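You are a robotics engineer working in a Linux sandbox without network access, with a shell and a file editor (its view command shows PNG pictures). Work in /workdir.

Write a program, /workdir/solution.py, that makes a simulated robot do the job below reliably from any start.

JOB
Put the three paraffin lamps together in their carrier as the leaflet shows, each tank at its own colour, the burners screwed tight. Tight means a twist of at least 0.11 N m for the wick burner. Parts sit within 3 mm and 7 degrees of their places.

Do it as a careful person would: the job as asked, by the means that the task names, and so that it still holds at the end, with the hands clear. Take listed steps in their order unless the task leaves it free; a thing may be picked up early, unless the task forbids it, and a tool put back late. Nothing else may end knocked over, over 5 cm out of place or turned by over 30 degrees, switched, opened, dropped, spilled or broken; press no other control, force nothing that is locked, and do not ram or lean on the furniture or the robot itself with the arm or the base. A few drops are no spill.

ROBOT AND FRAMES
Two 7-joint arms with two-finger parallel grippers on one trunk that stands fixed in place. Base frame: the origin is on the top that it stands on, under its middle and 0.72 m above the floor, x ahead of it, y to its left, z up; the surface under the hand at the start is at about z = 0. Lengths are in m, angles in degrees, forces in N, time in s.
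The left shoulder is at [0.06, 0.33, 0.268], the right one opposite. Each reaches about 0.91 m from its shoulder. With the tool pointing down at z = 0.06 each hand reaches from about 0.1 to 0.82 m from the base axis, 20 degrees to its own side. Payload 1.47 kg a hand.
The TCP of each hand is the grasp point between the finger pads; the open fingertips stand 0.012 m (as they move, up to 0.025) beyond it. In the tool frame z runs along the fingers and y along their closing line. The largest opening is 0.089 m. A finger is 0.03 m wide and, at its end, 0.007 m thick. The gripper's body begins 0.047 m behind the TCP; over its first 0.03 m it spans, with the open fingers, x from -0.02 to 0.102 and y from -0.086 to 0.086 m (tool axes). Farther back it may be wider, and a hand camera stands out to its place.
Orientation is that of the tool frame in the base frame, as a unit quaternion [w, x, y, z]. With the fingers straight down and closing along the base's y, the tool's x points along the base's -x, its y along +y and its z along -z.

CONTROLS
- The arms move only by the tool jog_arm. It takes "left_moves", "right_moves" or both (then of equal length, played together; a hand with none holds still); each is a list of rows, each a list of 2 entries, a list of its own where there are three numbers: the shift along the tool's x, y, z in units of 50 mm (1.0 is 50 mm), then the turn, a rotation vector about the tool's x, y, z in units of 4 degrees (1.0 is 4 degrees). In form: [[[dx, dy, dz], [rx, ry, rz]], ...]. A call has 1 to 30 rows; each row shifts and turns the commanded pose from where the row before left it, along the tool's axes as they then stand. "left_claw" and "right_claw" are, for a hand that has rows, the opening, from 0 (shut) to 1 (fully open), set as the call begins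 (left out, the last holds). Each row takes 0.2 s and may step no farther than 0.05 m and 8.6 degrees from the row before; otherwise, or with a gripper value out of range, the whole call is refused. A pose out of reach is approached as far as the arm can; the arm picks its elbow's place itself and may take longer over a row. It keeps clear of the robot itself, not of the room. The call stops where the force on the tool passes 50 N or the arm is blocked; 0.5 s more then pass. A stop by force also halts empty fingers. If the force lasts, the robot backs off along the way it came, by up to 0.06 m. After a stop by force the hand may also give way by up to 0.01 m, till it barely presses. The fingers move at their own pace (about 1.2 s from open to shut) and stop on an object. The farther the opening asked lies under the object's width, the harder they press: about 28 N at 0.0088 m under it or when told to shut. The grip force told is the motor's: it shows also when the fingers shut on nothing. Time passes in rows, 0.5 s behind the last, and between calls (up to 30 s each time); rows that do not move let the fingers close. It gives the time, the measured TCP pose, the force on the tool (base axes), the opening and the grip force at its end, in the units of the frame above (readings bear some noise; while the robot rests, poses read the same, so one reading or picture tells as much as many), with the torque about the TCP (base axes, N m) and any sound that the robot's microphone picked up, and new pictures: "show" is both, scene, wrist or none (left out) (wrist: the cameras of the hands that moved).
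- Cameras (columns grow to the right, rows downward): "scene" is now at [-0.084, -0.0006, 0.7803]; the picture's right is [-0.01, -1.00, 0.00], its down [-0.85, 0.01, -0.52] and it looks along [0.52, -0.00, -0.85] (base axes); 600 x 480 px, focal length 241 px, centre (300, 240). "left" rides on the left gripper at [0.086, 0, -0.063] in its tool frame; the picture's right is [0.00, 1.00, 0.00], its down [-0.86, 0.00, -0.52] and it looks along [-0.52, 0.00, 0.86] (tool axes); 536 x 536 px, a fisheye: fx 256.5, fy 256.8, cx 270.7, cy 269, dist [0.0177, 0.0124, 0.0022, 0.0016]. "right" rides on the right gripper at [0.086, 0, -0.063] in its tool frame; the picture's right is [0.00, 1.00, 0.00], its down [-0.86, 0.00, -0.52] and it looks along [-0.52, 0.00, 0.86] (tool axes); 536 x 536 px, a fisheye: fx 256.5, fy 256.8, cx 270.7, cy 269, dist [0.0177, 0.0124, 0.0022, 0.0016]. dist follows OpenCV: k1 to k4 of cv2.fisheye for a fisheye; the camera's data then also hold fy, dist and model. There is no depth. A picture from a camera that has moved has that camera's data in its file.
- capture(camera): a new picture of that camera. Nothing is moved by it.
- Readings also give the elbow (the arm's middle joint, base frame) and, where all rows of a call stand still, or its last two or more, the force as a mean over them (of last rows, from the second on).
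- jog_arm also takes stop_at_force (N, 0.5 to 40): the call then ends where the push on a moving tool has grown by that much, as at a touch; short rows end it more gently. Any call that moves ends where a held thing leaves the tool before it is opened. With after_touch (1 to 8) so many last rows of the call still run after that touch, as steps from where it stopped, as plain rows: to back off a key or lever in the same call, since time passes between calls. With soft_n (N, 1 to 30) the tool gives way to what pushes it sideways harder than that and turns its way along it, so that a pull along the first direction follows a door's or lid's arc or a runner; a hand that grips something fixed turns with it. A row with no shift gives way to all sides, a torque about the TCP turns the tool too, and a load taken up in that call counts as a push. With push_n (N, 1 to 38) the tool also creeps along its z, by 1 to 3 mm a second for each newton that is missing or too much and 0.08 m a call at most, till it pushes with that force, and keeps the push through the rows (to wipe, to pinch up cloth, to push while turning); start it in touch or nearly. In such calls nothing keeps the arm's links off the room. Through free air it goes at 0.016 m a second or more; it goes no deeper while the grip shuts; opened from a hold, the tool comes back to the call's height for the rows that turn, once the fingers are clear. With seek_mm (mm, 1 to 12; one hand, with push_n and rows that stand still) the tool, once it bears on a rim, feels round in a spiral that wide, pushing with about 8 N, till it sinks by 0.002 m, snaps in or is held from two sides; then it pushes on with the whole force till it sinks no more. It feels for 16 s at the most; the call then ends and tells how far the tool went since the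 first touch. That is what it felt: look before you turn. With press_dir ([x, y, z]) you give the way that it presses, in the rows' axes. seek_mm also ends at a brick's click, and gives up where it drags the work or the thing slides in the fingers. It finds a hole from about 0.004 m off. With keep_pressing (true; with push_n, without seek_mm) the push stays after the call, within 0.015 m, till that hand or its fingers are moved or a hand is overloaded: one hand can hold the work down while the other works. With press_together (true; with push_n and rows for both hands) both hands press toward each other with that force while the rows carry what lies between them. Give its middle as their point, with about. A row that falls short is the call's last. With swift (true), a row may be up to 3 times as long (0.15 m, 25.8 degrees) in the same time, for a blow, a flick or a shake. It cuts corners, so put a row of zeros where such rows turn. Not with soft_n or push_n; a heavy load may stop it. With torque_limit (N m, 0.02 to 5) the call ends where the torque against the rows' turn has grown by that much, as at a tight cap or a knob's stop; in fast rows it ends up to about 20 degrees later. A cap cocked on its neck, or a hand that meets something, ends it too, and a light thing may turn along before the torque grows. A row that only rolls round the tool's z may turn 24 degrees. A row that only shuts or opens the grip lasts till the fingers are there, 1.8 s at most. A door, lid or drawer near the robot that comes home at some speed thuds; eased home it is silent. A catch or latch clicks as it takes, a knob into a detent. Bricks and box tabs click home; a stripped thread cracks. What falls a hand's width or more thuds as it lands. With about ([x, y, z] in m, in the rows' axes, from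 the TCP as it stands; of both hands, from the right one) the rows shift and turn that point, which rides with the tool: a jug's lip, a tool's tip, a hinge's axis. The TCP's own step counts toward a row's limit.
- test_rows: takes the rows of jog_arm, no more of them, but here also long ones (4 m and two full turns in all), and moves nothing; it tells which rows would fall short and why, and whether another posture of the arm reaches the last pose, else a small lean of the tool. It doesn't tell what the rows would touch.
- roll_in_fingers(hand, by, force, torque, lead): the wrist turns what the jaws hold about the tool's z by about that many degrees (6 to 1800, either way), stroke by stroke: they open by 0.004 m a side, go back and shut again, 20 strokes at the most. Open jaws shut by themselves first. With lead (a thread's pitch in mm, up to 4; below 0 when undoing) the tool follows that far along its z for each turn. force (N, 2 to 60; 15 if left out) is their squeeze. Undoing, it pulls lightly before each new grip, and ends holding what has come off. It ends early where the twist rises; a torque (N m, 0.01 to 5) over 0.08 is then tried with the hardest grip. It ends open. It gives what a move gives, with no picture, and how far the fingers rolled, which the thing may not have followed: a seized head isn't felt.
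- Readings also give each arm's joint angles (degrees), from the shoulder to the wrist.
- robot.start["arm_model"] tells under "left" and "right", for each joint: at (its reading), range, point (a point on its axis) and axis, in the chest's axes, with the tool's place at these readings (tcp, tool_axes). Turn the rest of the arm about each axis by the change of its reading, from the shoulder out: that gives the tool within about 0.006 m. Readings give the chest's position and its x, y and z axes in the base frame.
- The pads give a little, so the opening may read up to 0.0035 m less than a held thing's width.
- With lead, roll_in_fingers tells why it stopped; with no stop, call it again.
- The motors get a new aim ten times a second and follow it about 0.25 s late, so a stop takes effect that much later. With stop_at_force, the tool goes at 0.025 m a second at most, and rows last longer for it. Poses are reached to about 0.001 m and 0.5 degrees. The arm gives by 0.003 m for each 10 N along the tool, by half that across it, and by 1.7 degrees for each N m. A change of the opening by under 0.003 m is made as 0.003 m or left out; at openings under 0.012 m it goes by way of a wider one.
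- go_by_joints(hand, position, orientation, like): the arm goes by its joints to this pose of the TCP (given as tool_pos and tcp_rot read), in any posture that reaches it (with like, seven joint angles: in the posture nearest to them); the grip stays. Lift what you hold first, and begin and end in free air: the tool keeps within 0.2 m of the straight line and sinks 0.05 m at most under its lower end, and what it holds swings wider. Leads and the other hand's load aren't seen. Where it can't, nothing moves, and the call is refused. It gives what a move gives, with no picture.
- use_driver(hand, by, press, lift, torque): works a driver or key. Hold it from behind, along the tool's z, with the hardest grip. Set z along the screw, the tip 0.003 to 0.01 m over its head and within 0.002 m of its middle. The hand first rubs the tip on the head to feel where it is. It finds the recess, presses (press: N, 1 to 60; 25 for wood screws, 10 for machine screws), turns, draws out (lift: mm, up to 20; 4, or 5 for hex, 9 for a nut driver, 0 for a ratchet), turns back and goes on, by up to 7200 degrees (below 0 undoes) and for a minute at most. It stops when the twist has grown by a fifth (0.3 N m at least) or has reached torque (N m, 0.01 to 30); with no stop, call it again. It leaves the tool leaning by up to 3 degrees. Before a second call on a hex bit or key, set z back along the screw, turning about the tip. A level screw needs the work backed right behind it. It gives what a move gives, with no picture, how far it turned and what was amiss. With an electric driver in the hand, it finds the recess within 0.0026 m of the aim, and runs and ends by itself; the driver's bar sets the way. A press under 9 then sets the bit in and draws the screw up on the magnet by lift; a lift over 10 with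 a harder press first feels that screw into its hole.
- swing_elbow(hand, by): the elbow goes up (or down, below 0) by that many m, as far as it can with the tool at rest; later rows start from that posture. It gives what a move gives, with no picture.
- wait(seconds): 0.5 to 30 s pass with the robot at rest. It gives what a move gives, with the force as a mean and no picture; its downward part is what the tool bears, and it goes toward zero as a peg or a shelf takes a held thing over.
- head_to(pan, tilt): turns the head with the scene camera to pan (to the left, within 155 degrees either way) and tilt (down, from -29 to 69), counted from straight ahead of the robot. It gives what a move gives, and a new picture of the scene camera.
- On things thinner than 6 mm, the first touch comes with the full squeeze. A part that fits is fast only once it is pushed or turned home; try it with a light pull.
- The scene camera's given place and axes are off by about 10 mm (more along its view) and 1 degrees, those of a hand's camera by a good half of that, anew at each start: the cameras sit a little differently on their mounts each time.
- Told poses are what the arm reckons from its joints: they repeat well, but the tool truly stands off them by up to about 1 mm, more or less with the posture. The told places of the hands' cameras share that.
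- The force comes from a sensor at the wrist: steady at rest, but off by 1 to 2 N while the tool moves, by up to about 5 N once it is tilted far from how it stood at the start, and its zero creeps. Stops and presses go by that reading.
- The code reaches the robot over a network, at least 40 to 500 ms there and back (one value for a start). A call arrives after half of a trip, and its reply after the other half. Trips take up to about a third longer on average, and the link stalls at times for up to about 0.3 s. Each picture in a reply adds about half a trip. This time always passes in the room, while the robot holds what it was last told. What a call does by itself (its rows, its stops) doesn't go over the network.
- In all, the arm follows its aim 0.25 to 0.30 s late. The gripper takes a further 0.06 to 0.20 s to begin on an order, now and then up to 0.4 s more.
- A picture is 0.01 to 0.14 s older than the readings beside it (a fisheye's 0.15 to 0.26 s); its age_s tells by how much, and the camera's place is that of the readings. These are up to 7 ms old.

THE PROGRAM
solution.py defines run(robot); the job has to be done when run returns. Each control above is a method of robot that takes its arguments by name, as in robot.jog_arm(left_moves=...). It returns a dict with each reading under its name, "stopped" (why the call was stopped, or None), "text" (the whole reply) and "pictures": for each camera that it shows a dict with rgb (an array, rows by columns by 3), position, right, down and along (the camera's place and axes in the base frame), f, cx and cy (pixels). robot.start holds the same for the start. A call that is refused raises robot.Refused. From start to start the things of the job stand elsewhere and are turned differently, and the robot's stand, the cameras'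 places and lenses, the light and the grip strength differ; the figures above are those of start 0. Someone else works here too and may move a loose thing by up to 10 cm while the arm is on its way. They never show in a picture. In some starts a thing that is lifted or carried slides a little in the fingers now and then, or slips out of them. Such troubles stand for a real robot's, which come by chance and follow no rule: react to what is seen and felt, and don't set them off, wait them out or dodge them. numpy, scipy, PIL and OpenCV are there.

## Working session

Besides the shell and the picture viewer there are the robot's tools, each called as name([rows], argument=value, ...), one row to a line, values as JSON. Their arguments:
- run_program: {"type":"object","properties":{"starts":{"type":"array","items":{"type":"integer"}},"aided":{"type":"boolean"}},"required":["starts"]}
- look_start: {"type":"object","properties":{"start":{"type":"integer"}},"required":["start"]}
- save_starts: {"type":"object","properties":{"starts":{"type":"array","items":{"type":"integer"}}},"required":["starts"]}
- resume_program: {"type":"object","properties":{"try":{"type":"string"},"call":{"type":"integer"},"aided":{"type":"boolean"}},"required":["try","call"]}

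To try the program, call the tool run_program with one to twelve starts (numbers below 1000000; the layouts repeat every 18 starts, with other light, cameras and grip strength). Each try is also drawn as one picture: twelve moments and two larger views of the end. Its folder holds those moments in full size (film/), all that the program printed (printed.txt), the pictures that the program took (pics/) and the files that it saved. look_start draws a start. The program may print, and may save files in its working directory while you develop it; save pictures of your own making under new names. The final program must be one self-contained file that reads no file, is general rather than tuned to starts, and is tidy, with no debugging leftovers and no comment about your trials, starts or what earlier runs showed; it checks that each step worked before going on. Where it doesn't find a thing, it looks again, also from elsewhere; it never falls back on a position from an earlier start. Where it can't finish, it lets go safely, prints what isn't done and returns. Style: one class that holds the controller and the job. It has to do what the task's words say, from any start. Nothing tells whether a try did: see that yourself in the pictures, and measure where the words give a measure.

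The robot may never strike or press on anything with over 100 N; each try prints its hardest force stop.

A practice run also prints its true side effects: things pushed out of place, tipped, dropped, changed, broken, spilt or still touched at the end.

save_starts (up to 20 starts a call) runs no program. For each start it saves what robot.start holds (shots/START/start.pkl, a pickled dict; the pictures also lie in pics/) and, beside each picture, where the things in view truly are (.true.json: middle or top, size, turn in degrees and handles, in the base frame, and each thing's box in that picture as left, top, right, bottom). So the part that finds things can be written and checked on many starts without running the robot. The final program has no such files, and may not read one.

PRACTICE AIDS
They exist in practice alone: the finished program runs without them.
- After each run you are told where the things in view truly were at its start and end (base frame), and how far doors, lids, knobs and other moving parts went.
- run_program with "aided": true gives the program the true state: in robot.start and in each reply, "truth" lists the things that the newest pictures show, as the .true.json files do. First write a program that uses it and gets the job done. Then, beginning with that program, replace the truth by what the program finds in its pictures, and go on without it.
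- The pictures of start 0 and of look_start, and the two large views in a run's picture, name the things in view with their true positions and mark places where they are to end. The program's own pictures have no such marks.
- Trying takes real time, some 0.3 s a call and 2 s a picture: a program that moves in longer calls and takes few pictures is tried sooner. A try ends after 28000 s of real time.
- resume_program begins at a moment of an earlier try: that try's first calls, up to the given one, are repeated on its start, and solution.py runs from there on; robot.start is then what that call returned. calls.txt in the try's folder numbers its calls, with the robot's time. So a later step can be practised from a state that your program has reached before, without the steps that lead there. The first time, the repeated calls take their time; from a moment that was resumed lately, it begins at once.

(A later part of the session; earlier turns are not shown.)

```bash
cd /workdir; cat src/g_job.py
```

```text
    # Handling

    def push_aside(self, part):
        """Shove a part that can't be taken as it lies, and find it again."""
        in_holder = tilt(part.pose) < 30 and (part.kind in ("burner", "reflector") or part.pose[2, 3] > 0.012)
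        plan = min((self.plan_push(hand, part) for hand in HANDS), key=lambda plan: plan.cost)
        if in_holder or not (np.isfinite(plan.cost) and self.park(OTHER[plan.hand])):
            return
        self.set_opening(plan.hand, 0)
        if self.travel(plan.hand, plan.posture):
            if self.glide(plan.hand, *plan.path[:2], stop_at_force=6):
                self.glide(plan.hand, plan.path[2], stop_at_force=6)
            self.glide(plan.hand, self.tool(plan.hand) @ shift(z=-HOVER))
            self.forget(part)
            self.search(plan.hand, middle(part) + (plan.path[2] - plan.path[1])[:3, 3])

    def approach(self, part, place):
        """Measure a part from two sides and bring an open hand over it. Gives the plan for it, or None."""
        hands, views = self.hands_for(part), []
        plan, target = self.plan(part, place, hands), np.r_[middle(part)[:2], corners(part)[:, 2].max()]
        if plan is None:
            for _ in range(2):
                views += self.look_at(hands[0], target, 0.12, [view.pose[:3, 3] for view in views])
            if views and not self.inspect(part, views):
                return None
            plan = self.plan(part, place, hands)
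        if plan is None or part.tries > 4 and tilt(part.pose) > 30:
            near = [other for other in self.loose_parts() if other is not part and other.kind != "reflector"
                    and np.linalg.norm((middle(other) - target)[:2]) < 0.07]
            if near and place and part.tries % 2:
                return self.install(near[part.tries // 2 % len(near)], None)
            return self.push_aside(part)
        hand = plan.hand
        if not self.park(OTHER[hand]):
            return None
        views = self.look_at(hand, target, 0.07, [(plan.hover @ self.mounts[hand])[:3, 3]])
        for _ in range(3):
            if not self.travel(hand, plan.posture):
                self.misses.append(part.pose @ plan.grip)
                return None
            views.append(self.look(hand, plan.way.width + SPARE))
            plan = self.inspect(part, views) and self.plan(part, place, (hand,))
            if not plan:
                return None
            if (np.abs(plan.posture - self.joints(hand)).max() < 0.5 and abs(self.opening(hand) - plan.way.width - SPARE) < 0.004
                    and np.linalg.norm((plan.hover - self.tool(hand))[:3, 3]) < 0.015):
                return plan
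        return None

    def grasp(self, part, plan):
        """Go down on a part and shut the fingers. If they don't find it, they open and come back."""
        hand, width, goal = plan.hand, plan.way.width, part.pose @ plan.grip
        self.glide(hand, goal @ shift(z=0.01 - HOVER), shift(z=-plan.way.press) @ goal, stop_at_force=8)
        if np.linalg.norm((self.tool(hand) - goal)[:3, 3]) < 0.003 + plan.way.press:
            self.set_opening(hand, 0)
            if abs(self.opening(hand) - width) < min(0.004, 0.5 * width):
                miss = invert(self.tool(hand)) @ goal
                pitch = Rotation.from_matrix(miss[:3, :3]).as_rotvec()[1]
                part.grip = nudge([miss[0, 3], 0, miss[2, 3], 0, pitch, 0]) @ invert(plan.grip)
                part.width, part.origin, self.held[hand] = self.opening(hand), part.pose, part
                return True
            self.set_opening(hand, width + SPARE)
        self.glide(hand, plan.hover)
        self.misses.append(goal)
        return False

    def is_holding(self, hand):
        """Whether the part is still between the fingers. A stop may have halted them, so then they are told again to shut."""
        if self.reading["stopped"]:
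            self.set_opening(hand, 0)
        return self.opening(hand) > 0.5 * self.held[hand].width

    def has_lost(self, hand):
        """Whether the part has left the fingers. If so, it is looked for."""
        if self.is_holding(hand):
            return False
        self.forget(self.held[hand])
        self.held[hand] = None
        self.set_opening(hand, 0.06)
        self.search(hand, self.tool(hand)[:3, 3])
        return True

    def release(self, hand):
        """Open the fingers and go straight up."""
        part, self.held[hand] = self.held[hand], None
        part.pose = self.tool(hand) @ part.grip
        self.set_opening(hand, max(part.width + SPARE, self.opening(hand) + 0.004))
        self.rise(hand, HOVER)

    def carry(self, hand, goals, entry):
        """Take the held part to hover over one of the goals. Gives the goal that it hovers over, or None."""
        part = self.held[hand]
        foot = (self.tool(hand) @ part.grip)[2, 3]
        self.rise(hand, max(0.05, goals[0][2, 3] + entry + 0.025 - foot))
        postures, costs, tools = self.rate_setting(hand, part, invert(part.grip), part.width, goals, entry)
        for i in np.argsort(costs)[:4]:
            if self.is_holding(hand) and np.isfinite(costs[i]) and self.travel(hand, postures[i]):
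                return tools[i] @ part.grip
        return None

    def measure_held(self, view, again=False):
        """Refine how the part sits in the fingers, where it may have slid or swung. When done again, a clear change is needed."""
        part, pivot = self.held[view.hand], view.tool @ shift(z=0.015)
        if part.width > 0.005:
            slid = self.fit(part, part.pose, [view], [3, 0.3, 3, 0.05, 0.4, 0.3], (7, 5, 3, 2, 1.5, 1), pivot)
            swung = [self.fit(part, pivot @ turn("y", pitch) @ invert(pivot) @ part.pose, [view], [3, 0.3, 3, 2, 6, 2],
                              (7, 5, 3, 2, 1.5, 1), pivot) for pitch in (-20, -10, 0, 10, 20)]
            fits = [(self.likeness(part, pose, [view]) - 0.12 * (pose is not slid), pose) for pose in (slid, *swung)]
            likeness, pose = max(fits, key=lambda fit: fit[0])
            if likeness > 0.15 and not (again and is_at(part, pose, CLEAR_CHANGE, 1.5)):
                part.pose, part.grip = pose, invert(view.tool) @ pose

    def lower(self, hand, goal, entry, push):
        """Let the held part slowly down until it touches. Gives how far it then stands above the goal, or None."""
        part = self.held[hand]
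        tool = goal @ invert(part.grip)
        self.glide(hand, shift(z=entry + 0.007) @ tool)
        if self.glide(hand, shift(z=entry + 0.005) @ tool, shift(z=-0.008) @ tool, step=0.0013, stop_at_force=push):
            return None
        return (self.tool(hand) @ part.grip)[2, 3] - goal[2, 3]

    def ease_in(self, hand, goal, feel):
        """Press on with a yielding hand, or feel round, so that the held part slips off a rim. Gives its height over the goal."""
        means = {"push_n": 4, "seek_mm": 3} if feel else {"push_n": 8, "soft_n": 2, "rows": 20}
        self.set_opening(hand, None, press_dir=(-self.tool(hand)[2, :3]).tolist(), **means)
        return (self.tool(hand) @ self.held[hand].grip)[2, 3] - goal[2, 3]

    def insert(self, hand, place, spin):
        """Set the held part into its seat. Whenever it lands on the rim, look again and aim a step farther along a spiral.

        The spiral is longest along the camera's line of sight, in which a picture tells least. A chimney fits closely,
        so it is eased in. Feeling round shakes the lamp, and is kept for later tries.
        """
        step, part = STEPS[place.step], self.held[hand]
        for attempt in range(6):
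            view = self.look(hand)
            if not (self.is_holding(hand) and self.measure_base(place, view)):
                return False
            self.measure_held(view, attempt > 0)
            if tilt(part.pose) > 8:
                return False
            aside = math.sqrt(place.bumps % 18) * turn("z", 137.5 * place.bumps)[:2, 0] * [0.0009, 0.0005]
            gap = self.lower(hand, shift(*level(view.tool)[:2, :2] @ aside) @ self.seat(place) @ spin, step.entry, step.push)
            for feel in (False, True, True)[:1 if place.bumps < 2 else 3]:
                if part.kind == "chimney" and gap is not None and step.slack <= gap < step.entry + 0.002:
                    gap = self.ease_in(hand, self.seat(place), feel)
            if gap is not None and gap < step.slack:
                place.bumps = 0
                return self.is_holding(hand)
            place.bumps += 1
            self.rise(hand, self.seat(place)[2, 3] + step.entry + 0.015 - (self.tool(hand) @ part.grip)[2, 3])
        return False

    def screw(self, hand, place):
        """Turn the held burner until it is tight. If it binds too early it isn't on its thread, and is turned back."""
        for _ in range(4):
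            reply = self.command("roll_in_fingers", hand=hand, by=1500, force=20, torque=TIGHTENING, lead=2.0)
            place.turned += reply["fingers rolled"]
            if "rose to the torque" in reply["text"]:
                if place.turned > THREAD_DEGREES:
                    return True
                self.command("roll_in_fingers", hand=hand, by=-place.turned - 90, force=20, lead=-2.0)
                place.turned = 0.0
        return False

    def is_seated(self, place, part, view):
        """Whether a part that has been let go sits in its seat. It is measured anew if it doesn't seem to."""
        seat = self.seat(place)
        spin = max(spins(part.kind), key=lambda spin: (seat @ spin)[:3, 0] @ part.pose[:3, 0])
        part.pose = self.fit(part, seat @ spin, [view], [1.5, 1.5, 0.3, 0.5, 0.5, 1], (4, 3, 2, 1.5, 1))
        if is_at(part, seat) and not self.has_gone(part, view):
            return True
        views = [view] + self.look_at(view.hand, middle(part), 0.1, [view.pose[:3, 3]])
        return self.inspect(part, views) and self.measure_base(place, views[-1]) and is_at(part, self.seat(place))

    def finish(self, hand, place):
        """Let go of a part that has gone into its seat. A burner is screwed down first if the hand is square over it."""
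        part, seat = self.held[hand], self.seat(place)
        if part.kind == "burner":
            over = invert(seat) @ self.tool(hand)
            square = np.linalg.norm(over[:2, 3]) < 0.002 and over[2, 3] < 0.066 and angle(over[:3, 2], -UP) < 2
            place.done = square and self.screw(hand, place)
        self.release(hand)
        if part.kind in ("burner", "reflector"):
            place.part, part.pose = part, seat
            place.done = place.done or part.kind == "reflector"
        elif self.is_seated(place, part, self.look(hand)):
            place.part, place.done = part, True

    def put_down(self, hand, goals):
        """Set the held part down at one of the goals, or else on whatever is right below the hand."""
        part = self.held[hand]
        goal, entry = self.carry(hand, goals, 0.03), 0.03
        if self.has_lost(hand):
            return
        self.measure_held(self.look(hand))
        if goal is None:
            entry = corners(part)[:, 2].min() - self.ground(middle(part))
            goal = shift(z=-entry) @ part.pose
        self.lower(hand, goal, entry, 4)
        self.release(hand)

    # The job

    def install(self, part, place):
        """One try at bringing a part into its place, or at least nearer to that. Without a place it is set aside."""
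        plan = self.approach(part, place)
        if plan is None or not self.grasp(part, plan):
            return
        hand = plan.hand
        if not plan.final:
            return self.put_down(hand, plan.goals)
        for _ in range(3):
            goal = self.carry(hand, [self.seat(place)], STEPS[place.step].entry)
            if goal is not None and self.insert(hand, place, invert(self.seat(place)) @ goal):
                return self.finish(hand, place)
            if self.has_lost(hand):
                return
        self.put_down(hand, [part.origin])

    def retake(self, place):
        """Take a seated part again from above: a burner to screw it down, a reflector by its top to set it upright.

        If the fingers keep missing it, it counts as loose again.
        """
        part, is_burner = place.part, place.step == "burner"
        place.retakes += 1
        part.pose = self.seat(place) @ shift(z=0.003 if is_burner else 0.018)
        for hand in self.hands_for(part):
            plan = self.plan_with(hand, part, [part.pose], True, 0 if is_burner else 20)
            if np.isfinite(plan.cost) and self.park(OTHER[hand]) and self.travel(hand, plan.posture):
                view = self.look(hand, plan.way.width + SPARE * (1 if is_burner else 2.3))
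                if self.measure_base(place, view) and self.grasp(part, plan):
                    if not is_burner:
                        self.lower(hand, part.pose, -0.003, STEPS[place.step].push)
                    self.finish(hand, place)
                elif place.retakes > 1:
                    place.part, part.pose = None, self.seat(place)
                return

    def review_reflectors(self):
        """Look down on each reflector. One that has tipped is to be set upright, for which its chimney has to come off."""
        for place in sorted(self.places, key=lambda place: place.retakes):
            if place.step == "reflector" and place.retakes < RETAKES:
                eye, hand = self.seat(place) @ shift(z=0.25), self.hands_for(place.part)[0]
                poses = [eye @ turn("z", yaw) @ DOWNWARD @ turn("y", pitch) @ shift(*-self.mounts[hand][:3, 3])
                         for yaw in range(0, 360, 30) for pitch in (0, 20)]
                for view in self.look_from(hand, poses):
                    if self.measure_base(place, view) and not self.stands_upright(self.seat(place), view):
                        place.done = False
                        self.take_off(self.place("chimney", place.paint))

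    def take_off(self, place):
        """Set a seated part aside."""
        part, place.part, place.done = place.part, None, False
        for _ in range(3):
            if any(part is other for other in self.loose_parts()) and is_at(part, self.seat(place), 0.01):
                self.install(part, None)

    def do_step(self, step):
        """Fill the three places of a step."""
        for _ in range(18):
            places = [place for place in self.places if place.step == step and not place.done]
            pairs = [(part, place) for part in self.loose_parts() for place in places if place.kind == part.kind]
            seated = [place for place in places if place.part]
            if not places:
                return
            if seated and seated[0].retakes < RETAKES:
                self.retake(seated[0])
            elif seated:
                seated[0].done = step == "reflector"
            elif pairs:
                part, place = min(pairs, key=lambda pair: self.urgency(*pair))
                part.tries += 1
                self.install(part, place)
            else:
                self.search("left" if step in ("tank", "burner") else "right")
                if all(family(part.kind) != step for part in self.loose_parts()):
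                    raise Stuck(f"a {step} can't be found")
        if any(place.step == step and not place.done for place in self.places):
            raise Stuck(f"a {step} can't be put in")

    def urgency(self, part, place):
        """A rank for taking this part to this place next, the lowest first: tall parts, and places far from the parts."""
        if is_at(part, self.seat(place), 0.01, 20):
            return part.tries - 3
        leftward = middle(part)[1] - self.room.pose[1, 3]
        return part.tries + np.sign(leftward) * POCKETS[place.paint] - corners(part)[:, 2].max() + 0.1 * abs(leftward)

    def undone(self):
        return [place for place in self.places if not place.done]

    def run(self):
        try:
            self.survey()
            while self.undone():
                step = self.undone()[0].step
                self.do_step(step)
                if step in ("reflector", "chimney"):
                    self.review_reflectors()
        except (Stuck, self.robot.Refused) as problem:
            print("Giving up:", problem)
        for hand in HANDS:
            with contextlib.suppress(self.robot.Refused):
                if self.held[hand]:
                    self.put_down(hand, [self.held[hand].origin])
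                self.park(hand)
        left = [f"{place.step} of the {place.paint} lamp" for place in self.undone()]
        print("Not done: " + ", ".join(left) if left else "The three lamps are put together.")
```

```bash
cd /workdir; sed -n 150,284p src/b_shapes.py; sed -n 1,125p src/c_motion.py
```

```text
    return cv2.remap(image, pixels.astype(np.float32), None, cv2.INTER_LINEAR) / np.float32(255)


def ramp(values, low, high):
    return np.clip((values - low) / (high - low), 0, 1)


def ridges(image, width):
    """How far an image stands out in lines and spots narrower than so many pixels."""
    return cv2.morphologyEx(image, cv2.MORPH_TOPHAT, np.ones((width, width), np.uint8))


def colour_cast(rgb):
    """How much more red, green and blue than wood has the wooden things in a picture show."""
    levels = np.log(rgb[::4, ::4].reshape(-1, 3) + 8.0)
    tints = levels - levels[:, 1:2]
    wooden = (tints[:, 0] > -0.05) & (tints[:, 0] < 0.6) & (tints[:, 2] < -0.1) & (tints[:, 2] > -0.8) & (levels[:, 1] > 4.3)
    return np.exp(np.median(np.vstack([tints[wooden] - WOOD_TINT, np.zeros(3)]), 0))


def colour_maps(rgb):
    """How much each pixel looks like each of the COLOURS."""
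    soft = cv2.GaussianBlur(rgb.astype(np.float32), (0, 0), 0.7)
    red, green, blue = np.log(soft + 8).transpose(2, 0, 1)
    u, v, light = red - green, green - blue, soft.max(2)
    cool, hue = -u - 0.5 * v, cv2.GaussianBlur(ramp(0.5 * v - u, -0.2, 0.2), (0, 0), 1)
    maps = {
        "red": ramp(u - 1.4 * np.maximum(v, 0), 0.2, 0.6),
        "green": ramp(np.minimum(-u, 3 * v), 0, 0.35),
        "blue": ramp(-v - 0.3 * u, -0.04, 0.3),
        "brass": np.maximum(ramp(v - 0.3 * np.maximum(u - 0.3, 0), 0.34, 0.7),
                            ramp(v - u, 0.13, 0.3) * ramp(u, -0.08, 0) * ramp(light, 130, 190)),
        "copper": ramp(np.minimum(np.minimum(u - 0.1, 1.6 * v), u - 0.5 * v + 0.15), 0.2, 0.5),
        "black": ramp(light, 100, 30),
        "white": ramp(cool, -0.2, -0.05) * ramp(light, 40, 80),
        "board": 1 - hue,
        "glass": hue,
        "rim": ramp(ridges(cool, 9), 0.02, 0.3) * ramp(light, 30, 60),
    }
    return np.array([255 * maps[colour] for colour in COLOURS[:-1]], np.uint8)


def find_borders(view, points, outward, colours, reach):
    """Look across each outline point, as far as the reach, for the border of its colour.

    Gives the outward offsets in pixels, how clear each border is, and the metres that a pixel spans there.
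    """
    pixel = np.linalg.norm(points - view.pose[:3, 3], axis=1) / view.focal[0]
    span = int(2 * max(reach / pixel.mean(), 1.5))
    steps = np.arange(-span - 8, span + 9) / 2
    at = project(view, points)
    across = at[:, None] + steps[:, None] * (project(view, points + outward * pixel[:, None]) - at)[:, None]
    height, width = view.rgb.shape[:2]
    level = sample(view.maps.reshape(-1, width), np.clip(across, 0, height - 1) + np.outer(colours, [0, height])[:, None])
    rgb = sample(view.rgb, across)
    sharp = np.linalg.norm(rgb[:, 6:-10] - rgb[:, 10:-6], axis=2)
    drop = np.maximum(level[:, 4:-12], level[:, 6:-10]) - np.minimum(level[:, 10:-6], level[:, 12:-4])
    clear = ramp(drop, 0, np.where(colours == COLOURS.index("board"), 0.12, 0.6)[:, None])
    response = clear * sharp / (sharp + 0.5)
    faint, line = colours == COLOURS.index("glass"), colours == COLOURS.index("rim")
    response[faint] = np.maximum(level[faint, :-16] - level[faint, 16:], 0)
    response[line] = level[line, 8:-8]
    clear[faint], clear[line] = ramp(response[faint], 0, 0.12), ramp(response[line], 0, 0.25)
    steps, rows = steps[8:-8], np.arange(len(points))
    peak = (response * (1 - 2 * (steps / span) ** 2)).argmax(1)
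    weights = np.maximum(response - 0.5 * response[rows, peak, None], 0) * (np.abs(steps - steps[peak, None]) < 2.1)
    return weights @ steps / (weights.sum(1) + 1e-9), clear[rows, peak], pixel


def peaks(score, count, apart):
    """The highest cells of a score over the floor plan, as rows of x and y."""
    tops = np.argwhere((score == ndimage.maximum_filter(score, int(2 * apart / CELL) + 1)) & (score > 0))
    return FLOOR_PLAN[tuple(tops[np.argsort(-score[tuple(tops.T)])[:count]].T)]


def patch_mean(plan, x, y, yaw):
    """For each cell of a plan, its mean over a rectangle that is given in a frame turned by the yaw."""
    size = int(1.5 * np.abs([x, y]).max() / CELL)
    cells = np.stack(np.meshgrid(*[np.arange(-size, size + 1) * CELL] * 2, indexing="ij"), -1) @ turn("z", yaw)[:2, :2]
    inside = np.all((cells >= [x[0], y[0]]) & (cells <= [x[1], y[1]]), 2)
    return cv2.filter2D(plan, -1, inside / inside.sum(), borderType=cv2.BORDER_CONSTANT)


def resting_poses(kind, spot, ground):
    """Ways in which a part may stand or lie with its middle over a spot."""
    look, square = LOOKS[kind], kind.endswith("tank")
    for lean in look.tilts:
        for yaw in range(0, 360, 30 if square or lean % 180 else 360):
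            for spin in (90, 180, 270) if square and lean else (0,):
                pose = shift(*spot) @ turn("z", yaw) @ turn("y", lean) @ turn("z", spin) @ shift(z=-look.middle)
                yield shift(z=ground - apply(pose, mesh(kind).corners)[:, 2].min()) @ pose


def middle(part):
    return apply(part.pose, UP * LOOKS[part.kind].middle)


def corners(thing):
    return apply(thing.pose, mesh(thing.kind).corners)


def family(kind):
    return kind.split()[-1]


def tilt(pose):
    return angle(pose[:3, 2], UP)


def level(pose):
    """The upright pose with the same origin and heading."""
    return shift(*pose[:3, 3]) @ turn("z", heading(pose[:3, 0]))


def spins(kind):
    """Turns about its axis under which a part fits its seat alike."""
    count = 1 if family(kind) == "tank" else STEPS[kind].spins
    return [turn("z", 360 * i / count) for i in range(count)]


def is_at(part, pose, reach=0.003, degrees=7.0):
    offset = invert(pose) @ part.pose
    facing = {"tank": offset[0, 0], "reflector": abs(offset[0, 0])}.get(family(part.kind), 1)
    return np.linalg.norm(offset[:3, 3]) < reach and min(offset[2, 2], facing) > math.cos(math.radians(degrees))


def grips(kind, way, pitch, bite):
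    """Tool poses, in a part's frame, that hold it in this way."""
    count, (depth, aside) = STEPS[family(kind)].spins, bite
    return [shift(*way.middle) @ turn("z", 360 * i / count) @ way.frame @ turn("y", pitch)
            @ shift(aside, 0, depth - fingertip(way.width)) for i in range(count)]


class Stuck(Exception):
    """The job can't go on."""

class LampJob:
    """The controller and the job."""

    def __init__(self, robot):
        self.robot = robot
        self.reading = robot.start
        self.random = np.random.default_rng(0)
        self.arms = {hand: self.build_arm(hand) for hand in HANDS}
        self.things = [Record(kind="stand", pose=np.eye(4))]
        self.room, self.carrier, self.rack, self.rail = (Record(kind=kind, pose=None)
                                                         for kind in ("room", "carrier", "rack", "rail"))
        self.places = [Record(step=step, paint=paint, kind=f"{paint} tank" if step == "tank" else step,
                              part=None, done=False, bumps=0, retakes=0, turned=0.0) for step in STEPS for paint in PAINTS]
        self.unexplored = True
        self.misses, self.phantoms = [], []
        self.held = {hand: None for hand in HANDS}
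        self.mounts = {hand: self.told_mount(hand) for hand in HANDS}
        self.casts = {hand: [] for hand in HANDS}

    # Readings and commands

    def command(self, name, **arguments):
        self.reading = getattr(self.robot, name)(**arguments)
        return self.reading

    def tool(self, hand):
        w, x, y, z = self.reading[hand + "_tcp_rot"]
        return nudge(np.r_[self.reading[hand + "_tool_pos"], Rotation.from_quat([x, y, z, w]).as_rotvec()])

    def joints(self, hand):
        return np.radians(self.reading[hand + "_joint angles"])

    def opening(self, hand):
        return float(np.clip(self.reading[hand + "_gripper_width"], 0, FULL_OPENING))

    def set_opening(self, hand, opening, rows=1, **options):
        """Stand still while the fingers go to an opening, or stay as they are for None."""
        if opening is not None:
            options[hand + "_claw"] = float(np.clip(opening / FULL_OPENING, 0, 1))
        return self.command("jog_arm", **{hand + "_moves": [[[0, 0, 0], [0, 0, 0]]] * rows}, **options)

    def glide(self, hand, *goals, step=0.025, **options):
        """Move the tool along straight lines through some poses. Tells whether it got there without being stopped."""
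        poses = [self.tool(hand)]
        for start, goal in zip(poses + list(goals), goals):
            way = invert(start) @ goal
            swing = np.degrees(Rotation.from_matrix(way[:3, :3]).magnitude())
            most = 31 - len(poses) if goal is goals[-1] else 10
            count = min(int(max(np.linalg.norm(way[:3, 3]) / step, swing / 6)) + 1, most)
            poses += [blend(start, goal, (i + 1) / count) for i in range(count)]
        steps = [invert(a) @ b for a, b in zip(poses, poses[1:])]
        rows = [[(s[:3, 3] / 0.05).tolist(), (Rotation.from_matrix(s[:3, :3]).as_rotvec(degrees=True) / 4).tolist()]
                for s in steps]
        return not self.command("jog_arm", **{hand + "_moves": rows}, **options)["stopped"]

    def rise(self, hand, by):
        return self.glide(hand, shift(z=by) @ self.tool(hand))

    # Kinematics

    def build_arm(self, hand):
        """Joint twists, balls that fill the links, and a table of postures to start searches from."""
        model, chest = self.robot.start["arm_model"][hand], np.array(self.robot.start["chest position"])
        points, axes = np.array(model["point"]) + chest, unit(np.array(model["axis"], float))
        twists = np.zeros((7, 4, 4))
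        twists[:, :3, :3] = np.cross(np.eye(3), axes[:, None])
        twists[:, :3, 3] = -np.cross(axes, points)
        tool = shift(*(np.array(model["tcp"]) + chest))
        tool[:3, :3] = Rotation.from_matrix(np.array(model["tool_axes"]).T).as_matrix()
        shoulder, elbow, wrist, flange = points[[1, 3, 4, 6]]
        upper, fore = unit(points[2] - shoulder), axes[4] * np.sign((wrist - elbow) @ axes[4])
        a, b, c = axes[[1, 3, 5]] * np.array([[1], [-1], [-1]]) * (1 if hand == "right" else -1)
        bend = wrist - 0.3425 * fore
        spine = [(shoulder * [1, 1, 0], 0, 0), (shoulder, 0, 0.05), (shoulder + 0.065 * a, 1, 0.052),
                 (shoulder + 0.06 * a + 0.118 * upper, 2, 0.052), (shoulder + 0.11 * upper - 0.005 * a, 2, 0.052),
                 (shoulder + 0.21 * upper, 2, 0.046),
                 (0.4 * elbow + 0.6 * (shoulder + 0.255 * upper) - 0.014 * b, 3, 0.046),
                 (elbow - 0.017 * b, 3, 0.046), (elbow + 0.068 * b, 3, 0.045), (bend + 0.098 * fore + 0.062 * b, 4, 0.043),
                 (bend + 0.09 * fore, 4, 0.045), (bend + 0.185 * fore, 4, 0.042),
                 (wrist + 0.05 * c - 0.085 * fore, 5, 0.033), (wrist + 0.048 * c, 5, 0.039), (wrist - 0.022 * c, 5, 0.042),
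                 (flange - 0.1 * tool[:3, 2] - 0.006 * c, 6, 0.047), (flange, 6, 0.042)]
        balls = np.array([(*point, 1, radius + 0.005, link) for (p, _, _), (q, link, radius) in zip(spine, spine[1:])
                          for point in np.linspace(q, p, int(np.linalg.norm(q - p) / 0.045) + 1, endpoint=False)])
        arm = Record(at=np.radians(model["at"]), limits=np.radians(model["range"]).T, points=points, axes=axes,
                     twists=twists, tool=tool, balls=balls[:, :4], radii=balls[:, 4], link=balls[:, 5].astype(int))
        seeds = self.random.normal([0, -0.2, 0, 2.1, 0, 1.3, 0], [1.2, 0.7, 0.7, 0.6, 0.9, 0.7, 0], (40000, 7))
        arm.seeds = seeds[np.all((seeds > arm.limits[0]) & (seeds < arm.limits[1]), 1)]
        arm.seed_tools = self.links(arm, arm.seeds)[:, 7] @ tool
        arm.seed_tree = cKDTree(np.c_[arm.seed_tools[:, :3, 3], 0.25 * arm.seed_tools[:, :3, 2]])
        return arm

    @staticmethod
    def links(arm, postures):
        """How each link has moved from the model's posture, for a batch of postures."""
        frames = np.tile(np.eye(4), (len(postures), 8, 1, 1))
        for j, twist in enumerate(arm.twists):
            a = (postures[:, j] - arm.at[j])[:, None, None]
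            frames[:, j + 1] = frames[:, j] @ (np.eye(4) + np.sin(a) * twist + (1 - np.cos(a)) * (twist @ twist))
        return frames

    def solve(self, arm, goals, postures, rounds=14):
        """Damped inverse kinematics for a batch. Gives the postures and which of them reach their goals."""
        for _ in range(rounds):
            frames = self.links(arm, postures)
            tools = frames[:, 7] @ arm.tool
            axes = np.einsum("njab,jb->nja", frames[:, :7, :3, :3], arm.axes)
            points = np.einsum("njab,jb->nja", frames[:, :7, :3, :3], arm.points) + frames[:, :7, :3, 3]
            twist = np.cross(tools[:, :3, :3], goals[:, :3, :3], axis=1).sum(2) / 2
            error = np.c_[goals[:, :3, 3] - tools[:, :3, 3], 0.3 * twist]
            jacobian = np.concatenate([np.cross(axes, tools[:, None, :3, 3] - points), 0.3 * axes], 2)
            normal = jacobian.transpose(0, 2, 1) @ jacobian + 2e-4 * np.eye(6)
            step = (jacobian @ np.linalg.solve(normal, error[..., None]))[..., 0]
            step *= 0.4 / np.maximum(np.abs(step).max(1, keepdims=True), 0.4)
            postures = np.clip(postures + step, arm.limits[0] + 0.03, arm.limits[1] - 0.03)
        return postures, np.abs(tools - goals).max((1, 2)) < 5e-4

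    def seeds(self, hand, goals, count):
        arm = self.arms[hand]
        index = arm.seed_tree.query(np.c_[goals[:, :3, 3], 0.25 * goals[:, :3, 2]], count - 1)[1]
        present = np.broadcast_to(self.joints(hand), (len(goals), 1, 7))
        postures = np.concatenate([arm.seeds[index], present], 1)
        tools = (self.links(arm, postures.reshape(-1, 7))[:, 7] @ arm.tool).reshape(len(goals), count, 4, 4)
        along = np.einsum("ksab,ka->ksb", tools[..., :3, :2], goals[:, :3, 0])
        roll = np.arctan2(along[..., 1], along[..., 0]) * np.sign(arm.axes[6] @ arm.tool[:3, 2])
```

```bash
cd /workdir; cat src/d_vision.py
```

```text
    # Seeing

    def told_mount(self, hand):
        """The pose of a wrist camera in the tool frame, as the start tells it."""
        picture = self.reading["pictures"][hand]
        axes = np.array([picture["right"], picture["down"], picture["along"]]).T
        return invert(self.tool(hand)) @ nudge(np.r_[picture["position"], Rotation.from_matrix(axes).as_rotvec()])

    def make_view(self, hand, picture):
        """A wrist picture with its camera, its colour maps and how far it sees past the robot itself."""
        rgb = np.ascontiguousarray(picture["rgb"], np.uint8)
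        self.casts[hand] = [*self.casts[hand], colour_cast(rgb)][:6]
        view = Record(hand=hand, tool=self.tool(hand), pose=self.tool(hand) @ self.mounts[hand],
                      lens=np.r_[picture["dist"][::-1], 1], focal=np.array([picture["f"], picture["fy"]]),
                      centre=np.array([picture["cx"], picture["cy"]]), rgb=rgb,
                      maps=colour_maps((rgb + 8.0) / np.median(self.casts[hand], 0) - 8),
                      robot=np.vstack([self.robot_balls(h, self.joints(h)) for h in HANDS]))
        self.shade(view)
        return view

    @staticmethod
    def shade(view):
        rows, columns = view.rgb.shape[:2]
        view.coverage = None
        view.range = np.zeros((rows, columns), np.float32)
        cv2.circle(view.range, (columns // 2, rows // 2), int(0.53 * columns), 9.0, -1)
        view.range[:5] = view.range[-5:] = view.range[:, :5] = view.range[:, -5:] = 0
        offsets, radii = view.robot[:, :3] - view.pose[:3, 3], view.robot[:, 3]
        lengths = np.linalg.norm(offsets, axis=1)
        across = unit(np.cross(offsets, view.pose[:3, 0]))
        around = np.linspace(0, 2 * np.pi, 16, endpoint=False)[:, None, None]
        rims = offsets + 1.2 * radii[:, None] * (np.cos(around) * across + np.sin(around) * np.cross(unit(offsets), across))
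        pixels = project(view, rims + view.pose[:3, 3]).round().astype(np.int32)
        shown = (lengths > 1.5 * radii) & (angle(offsets, view.pose[:3, 2]) < 85)
        for i in sorted(np.flatnonzero(shown), key=lambda i: -lengths[i]):
            cv2.fillConvexPoly(view.range, pixels[:, i].copy(), float(lengths[i]))

    def is_visible(self, view, points, without=()):
        """Which points a view shows, past the robot and the other things."""
        eye = view.pose[:3, 3]
        lengths, rays = np.linalg.norm(points - eye, axis=1), unit(points - eye)
        column, row = np.clip(project(view, points).round().astype(int), 0, len(view.range) - 1).T
        visible = lengths < view.range[row, column]
        for thing in self.things:
            if thing.kind != "room" and not any(thing is other for other in without):
                away = thing.pose[:3, 3] - eye
                near = np.flatnonzero(visible & (away @ away - (rays @ away) ** 2 < mesh(thing.kind).radius ** 2))
                if len(near):
                    hits = depths(thing.kind, -away @ thing.pose[:3, :3], rays[near] @ thing.pose[:3, :3])
                    visible[near] = hits.min(1) > lengths[near] - 0.002
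        return visible

    def borders(self, thing, pose, views, reach):
        """For each view, the visible outline of a thing at this pose and the borders found near it."""
        shape = "fallen reflector" if thing.kind == "reflector" and abs(pose[2, 0]) > 0.7 else thing.kind
        for view in views:
            points, outward, colours = outline(shape, apply(invert(pose), view.pose[:3, 3]))
            points, outward = apply(pose, points), outward @ pose[:3, :3].T
            seen = self.is_visible(view, points, [thing]) if len(points) else []
            if np.sum(seen) > 5:
                points, outward, colours = points[seen], outward[seen], colours[seen]
                yield view, points, outward, colours, *find_borders(view, points, outward, colours, reach)

    def likeness(self, thing, pose, views, missed=20.0, granted=0.0):
        """The share of a thing's visible outline that the views bear out, with so many points missed or granted before."""
        found, total = granted, missed + granted
        for *_, colours, offsets, clear, _ in self.borders(thing, pose, views, 0.002):
            faint = colours == COLOURS.index("glass")
            found += np.sum(clear * np.exp(-(offsets / np.where(faint, 4, 1.3)) ** 2) * np.where(faint, 0.5, 1))
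            total += np.sum(np.where(faint, 0.5, 1))
        return found / max(total, 1.0)

    def fit(self, thing, pose, views, spread, reaches, pivot=None, calibrate=None):
        """Refine a pose until the thing's outline lies on the borders in the views.

        The spread tells how far the pose may be off, in millimetres along and degrees about the axes of the pivot.
        With a hand to calibrate, the place of its camera is refined along with it. The last unknown is a common
        swelling of the outline, so that blur isn't taken for nearness.
        """
        if pivot is None:
            pivot = shift(*apply(pose, UP * LOOKS[thing.kind].middle) if thing.kind in LOOKS else pose[:3, 3])
        prior = np.r_[np.multiply(spread, np.repeat([0.001, np.pi / 180], 3)), np.repeat([0.008, 0.012], 3), 0.5] ** -2.0
        first, moved = invert(pivot) @ pose, np.zeros(13)
        for reach in reaches:
            rows = []
            for view, points, outward, colours, offsets, clear, pixel in self.borders(thing, pose, views, reach / 1000):
                slopes = [np.c_[outward @ frame[:3, :3], np.cross(points - frame[:3, 3], outward) @ frame[:3, :3]]
                          for frame in (shift(*(pivot[:3, :3] @ moved[:3])) @ pivot, view.pose)]
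                noise = pixel * np.where(colours == COLOURS.index("glass"), 5, 1)
                rows.append(np.c_[slopes[0], slopes[1] * -float(view.hand == calibrate), pixel, offsets * pixel, clear, noise])
            if not rows:
                break
            rows = np.vstack(rows)
            slopes, (misses, clear, noise), step = rows[:, :13], rows[:, 13:].T, np.zeros(13)
            for tolerance in (0.5, 0.3, 0.15):
                outlier = (misses - slopes @ step) / (tolerance * reach / 1000 + 0.4 * noise)
                weighted = slopes.T * clear / (3 * noise * (1 + outlier ** 2)) ** 2
                step = np.linalg.solve(weighted @ slopes + np.diag(prior), weighted @ misses - prior * moved)
            moved[:12] += step[:12]
            pose = pivot @ nudge(moved) @ first
            if calibrate:
                self.mounts[calibrate] = self.mounts[calibrate] @ nudge(step[6:])
                for view in views:
                    view.pose = view.tool @ self.mounts[view.hand]
        return pose

    def best_fit(self, thing, poses, views, spread, reach=10, favour=0.0):
        """The likeness and the refined pose of the best of several guesses, of which the first may be favoured."""
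        guesses = [(pose, favour * (i == 0)) for i, pose in enumerate(poses)]
        for keep, reaches in ((5, (reach, 0.7 * reach)), (2, (5, 4, 3)), (1, (2, 1.5, 1))):
            guesses = [(self.fit(thing, pose, views, spread, reaches), bonus) for pose, bonus in guesses]
            guesses.sort(key=lambda guess: -self.likeness(thing, guess[0], views, 150 * len(views)) - guess[1])
            del guesses[keep:]
        return self.likeness(thing, guesses[0][0], views), guesses[0][0]

    def views_of(self, point, views, count=3):
        """The nearest views that show a point."""
        def remoteness(view):
            probes = np.asarray(point) + 0.02 * np.array([[1, 0, 0], [0, 1, 0], [-1, 0, 0], [0, -1, 0]])
            fixed = [thing for thing in self.things if thing.kind not in ("leaflet", "stand")]
            return np.linalg.norm(point - view.pose[:3, 3]) + 0.3 * np.sum(~self.is_visible(view, probes, fixed))
        ranked = sorted(((remoteness(view), i) for i, view in enumerate(views)))
        return [views[i] for far, i in ranked[:count] if far < 0.9]

    def from_above(self, views, colour, height):
        """How much of a colour the views see at one height over each cell of the floor plan, and how well they see it."""
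        points = np.dstack([FLOOR_PLAN, np.full(FLOOR_PLAN.shape[:2], height)])
        total, weights = np.zeros((2, *points.shape[:2]), np.float32)
        for view in views:
            if view.coverage is None:
                eye, coarse = view.pose[:3, 3], (points * [1, 1, 0] + 0.03 * UP)[1::3, 1::3]
                small = [thing for thing in self.things if thing.kind not in ("leaflet", "stand")]
                seen = self.is_visible(view, coarse.reshape(-1, 3), small).reshape(coarse.shape[:2])
                seen &= self.on_table(eye + (coarse - eye) * eye[2] / (eye[2] - 0.03))
                view.coverage = seen * (1 + (np.linalg.norm(coarse - eye, axis=2) / 0.35) ** 2) ** -3
            weight = cv2.resize(view.coverage, points.shape[1::-1])
            total += weight * sample(view.maps[COLOURS.index(colour)], project(view, points))
            weights += weight
        return total / (weights + 1e-6), ramp(weights, 0.003, 0.02)

    def on_table(self, points):
        if self.room.pose is None:
            return np.ones(points.shape[:-1], bool)
        return np.all(np.abs(apply(invert(self.room.pose), points)[..., :2] - [0.05, 0]) < [0.395, 0.595], -1)

    def find_carrier(self, views):
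        """The pose of the carrier within reach, from two or three of its coloured strips, or None."""
        found = []
        for view in views:
            plans = [np.multiply(*self.from_above([view], paint, 0.0285)) for paint in PAINTS]
            scores = np.array([sum(np.minimum(patch_mean(plan, (-0.052, -0.034), (y - 0.029, y + 0.029), yaw), 0.5)
                                   - patch_mean(plan, (-0.07, -0.016), (y - 0.04, y + 0.04), yaw)
                                   for plan, y in zip(plans, POCKETS.values())) for yaw in range(-40, 41, 8)])
            scores *= np.linalg.norm(FLOOR_PLAN, axis=2) < 0.55
            yaw, *cell = np.unravel_index(scores.argmax(), scores.shape)
            guess = shift(*FLOOR_PLAN[tuple(cell)]) @ turn("z", 8 * yaw - 40)
            likeness, pose = self.best_fit(self.carrier, [guess], [view], [10, 10, 0.3, 0.1, 0.1, 5])
            if likeness > 0.25 and scores.max() > 0.6:
                found.append((np.linalg.norm(pose[:3, 3] - view.pose[:3, 3]) - likeness, pose))
        return min(found, key=lambda pair: pair[0])[1] if found else None

    def locate_board(self, board, views):
        """Find the rack or the rail on its side of the table, by its board's reddish hue. Tells whether the views show it."""
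        hue, seen = self.from_above(views, "board", 0.008)
        hue -= np.median(np.r_[hue[seen > 0.5], 0.5])
        leftward = apply(invert(self.room.pose), np.dstack([FLOOR_PLAN, 0 * hue]))[..., 1]
        plan = seen * np.clip(hue - 0.07, -0.07, 0.07) * (np.abs(hue - 0.1) < 0.3) * (np.abs(leftward) > 0.16)
        slab, bests = SHAPES[board.kind][0], []
        limits = slab.pose[:2, 3, None] + np.outer(slab.half[:2], [-1, 1])
        for yaw in heading(self.room.pose[:3, 0]) + np.arange(-30, 31, 3):
            score = patch_mean(plan, *limits, yaw) - 0.8 * patch_mean(plan, *(limits + [-0.03, 0.03]), yaw)
            score *= leftward * (1 if board is self.rack else -1) > 0.15
            bests.append((score.max(), shift(*FLOOR_PLAN.reshape(-1, 2)[score.argmax()]) @ turn("z", yaw)))
        known = board.pose is not None
        guesses = [board.pose] * known + [pose for _, pose in sorted(bests, key=lambda best: -best[0])[:5]]
        close = self.views_of(apply(guesses[0], [0, 0.05, 0.04]), views, 5)
        likeness, pose = self.best_fit(board, guesses, close, [10, 10, 0.1, 0.1, 0.1, 5], 15, 0.06 * known)
        if not known or likeness > max(0.35, self.likeness(board, board.pose, close) + 0.1):
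            board.pose = pose
        return likeness > 0.35

    def ground(self, spot):
        """The height of the table, board or carrier under a spot."""
        eye = np.r_[spot[:2], 1.0]
        return max(1 - depths(t.kind, apply(invert(t.pose), eye), -t.pose[2:3, :3]).min()
                   for t in self.things if t.kind in ("room", "carrier", "rack", "rail"))

    def identify(self, part, poses, views):
        """Give a part the likeliest of some poses, squared up where it stands upright or lies flat."""
        favour = 0.04 * (part.kind == "reflector" and part.pose is not None)
        part.likeness, part.pose = self.best_fit(part, poses, views, [8, 8, 4, 8, 8, 15], favour=favour)
        spot, is_round, reaches = middle(part), len(spins(part.kind)) > 2, (5, 3, 2, 1.5, 1)
        if part.kind == "reflector" and abs(part.pose[2, 0]) > 0.997:
            ground = max(self.ground(point) for point in (corners(part)[::7] + 2 * spot) / 3)
            flats = resting_poses(part.kind, spot[:2], ground if abs(spot[2] - ground) < 0.006 else spot[2] - 0.0015)
            flat = max(flats, key=lambda pose: pose[:3, 2] @ part.pose[:3, 2])
            flat = shift(*spot[:2]) @ turn("z", heading(part.pose[:3, 2]) - heading(flat[:3, 2])) @ shift(*-spot[:2]) @ flat
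            part.pose = self.fit(part, flat, views, [3, 3, 0.01, 0.01, 0.01, 3], reaches)
        elif tilt(part.pose) < (30 if is_round else 4):
            upright = shift(*spot - UP * LOOKS[part.kind].middle) @ turn("z", 0 if is_round else heading(part.pose[:3, 0]))
            upright = self.fit(part, upright, views, [3, 3, 2, 0.01, 0.01, 0.01 if is_round else 3], reaches)
            if tilt(part.pose) < 4 or part.kind == "burner" or self.likeness(part, upright, views) > part.likeness - 0.02:
                part.pose = upright
        if is_round and tilt(part.pose) > 1:
            part.pose = part.pose @ turn("z", heading(part.pose[2, :2]))
        return part

    def identify_in_slot(self, part, views):
        """Measure a reflector in the rail. It can tip a little there, and the rail may have been shifted."""
        foot = level(part.pose)
        kept = self.fit(part, foot, views, [1, 1, 0.1, 0.1, 1.5, 1], (4, 3, 2, 1.5, 1), foot)
        shifted = self.fit(part, foot, views, [6, 6, 0.1, 0.1, 1.5, 3], (16, 12, 9, 6, 4, 3, 2, 1.5, 1), foot)
        fits = [(self.likeness(part, pose, views), pose) for pose in (kept, shifted)]
        part.likeness, part.pose = fits[int(fits[0][0] < 0.72 * fits[1][0])]
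        return part

    def stands_upright(self, seat, view):
        """Whether the bright edge of a seated reflector, seen from straight above, lies over its foot."""
        shine = 255 * cv2.GaussianBlur(ramp(ridges(view.rgb.min(2).astype(np.float32), 13), 25, 120), (0, 0), 1.3)
        around = np.radians(np.arange(-60, 61, 4))
        edge, leans = 0.0261 * np.c_[0 * around, np.sin(around), np.cos(around)] + 0.0665 * UP, np.arange(-6, 7)
        bright = sample(shine, project(view, [apply(seat @ turn("y", lean), edge) for lean in leans])).mean(1)
        return bright[np.abs(leans) < 2].max() > max(0.1, 0.5 * bright[np.abs(leans) > 2].max())

    def blobs(self, kind, views, count):
        """Points where the views show a patch of about the size and colour of a part."""
        look, spots = LOOKS[kind], []
        for height in {"burner": (0.022, 0.055), "reflector": (0.004,)}.get(kind, (0.7 * look.middle + 0.005,)):
            plan, seen = self.from_above(views, look.colour, height)
            if kind in ("chimney", "reflector"):
                tinted = [s for t in self.things if t.kind in ("carrier", "leaflet") for s in placed(t.pose, SHAPES[t.kind])]
                seen *= distance(np.dstack([FLOOR_PLAN, 0 * plan + 0.01]), tinted) > 0.012
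                for other in self.things:
                    if family(other.kind) in ("tank", "burner"):
                        seen *= np.linalg.norm(FLOOR_PLAN - middle(other)[:2], axis=2) > 0.018 + 1.7 * LOOKS[other.kind].size
            near, wide = [ndimage.gaussian_filter(plan * seen, size) / (ndimage.gaussian_filter(seen, size) + 1e-6)
                          for size in (look.size / CELL, 2.5 * look.size / CELL)]
            spots += [np.r_[spot, height] for spot in peaks(seen * (near - wide - 0.01), count, 0.02)]
        return spots

    def find_parts(self, kind, views, count):
        """Parts of a kind that the views show and that aren't known yet, the likeliest first."""
        found, others = [], [thing for thing in self.things if thing.kind in LOOKS]
        for spot in self.blobs(kind, views, count):
            close = self.views_of(spot, views)
            if close and all(np.linalg.norm(middle(other)[:2] - spot[:2]) > 0.015 for other in others):
                grounds = [0.011 if spot[2] > 0.05 else 0.004] + [ground for ground in [self.ground(spot)] if ground > 0.02]
                poses = [pose for ground in grounds for pose in resting_poses(kind, spot[:2], ground)
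                         if kind != "burner" or (tilt(pose) < 4) == (ground == 0.011)]
                found.append(self.identify(Record(kind=kind, pose=None, tries=0), poses, close))
        if kind == "reflector":
            found += [self.identify_in_slot(part, self.views_of(middle(part), views)) for part in self.slotted_reflectors()]
        for part in found:
            part.likeness -= self.doubt(part)
        found.sort(key=lambda part: -part.likeness)
        return [part for i, part in enumerate(found) if part.likeness > LOOKS[kind].enough
                and all(np.linalg.norm(middle(part) - middle(other)) > 0.025 for other in found[:i] + others)]

    def find_in_seat(self, place, views):
        """A list with the part, if the views show one, that has fallen into a seat which counts as free."""
        seat = self.seat(place)
        part = Record(kind=place.kind, pose=seat, tries=0)
        close = self.views_of(middle(part), views)
        if any(other.kind == part.kind and is_at(other, seat, 0.02, 90) for other in self.things):
            return []
        part = self.identify_in_slot(part, close) if part.kind == "reflector" else self.identify(part, [seat], close)
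        return [part] if part.likeness - self.doubt(part) > LOOKS[part.kind].enough and is_at(part, seat, 0.012, 20) else []

    def doubt(self, part):
        """By how much to lower the likeness of a part that is new: where it lies oddly, or wasn't found before from close by."""
        outside = corners(part)[:, 2].min() < -0.01 or not self.on_table(middle(part))
        mistaken = sum(other.kind == part.kind and np.linalg.norm(middle(other) - middle(part)) < 0.02 for other in self.phantoms)
        return 0.25 * (part.kind in ("chimney", "reflector") and tilt(part.pose) > 45) + 0.3 * outside + 0.12 * mistaken

    def slotted_reflectors(self):
        return [Record(kind="reflector", pose=self.rail.pose @ shift(x, 0, 0.008), tries=0) for x in SLOTS]
```

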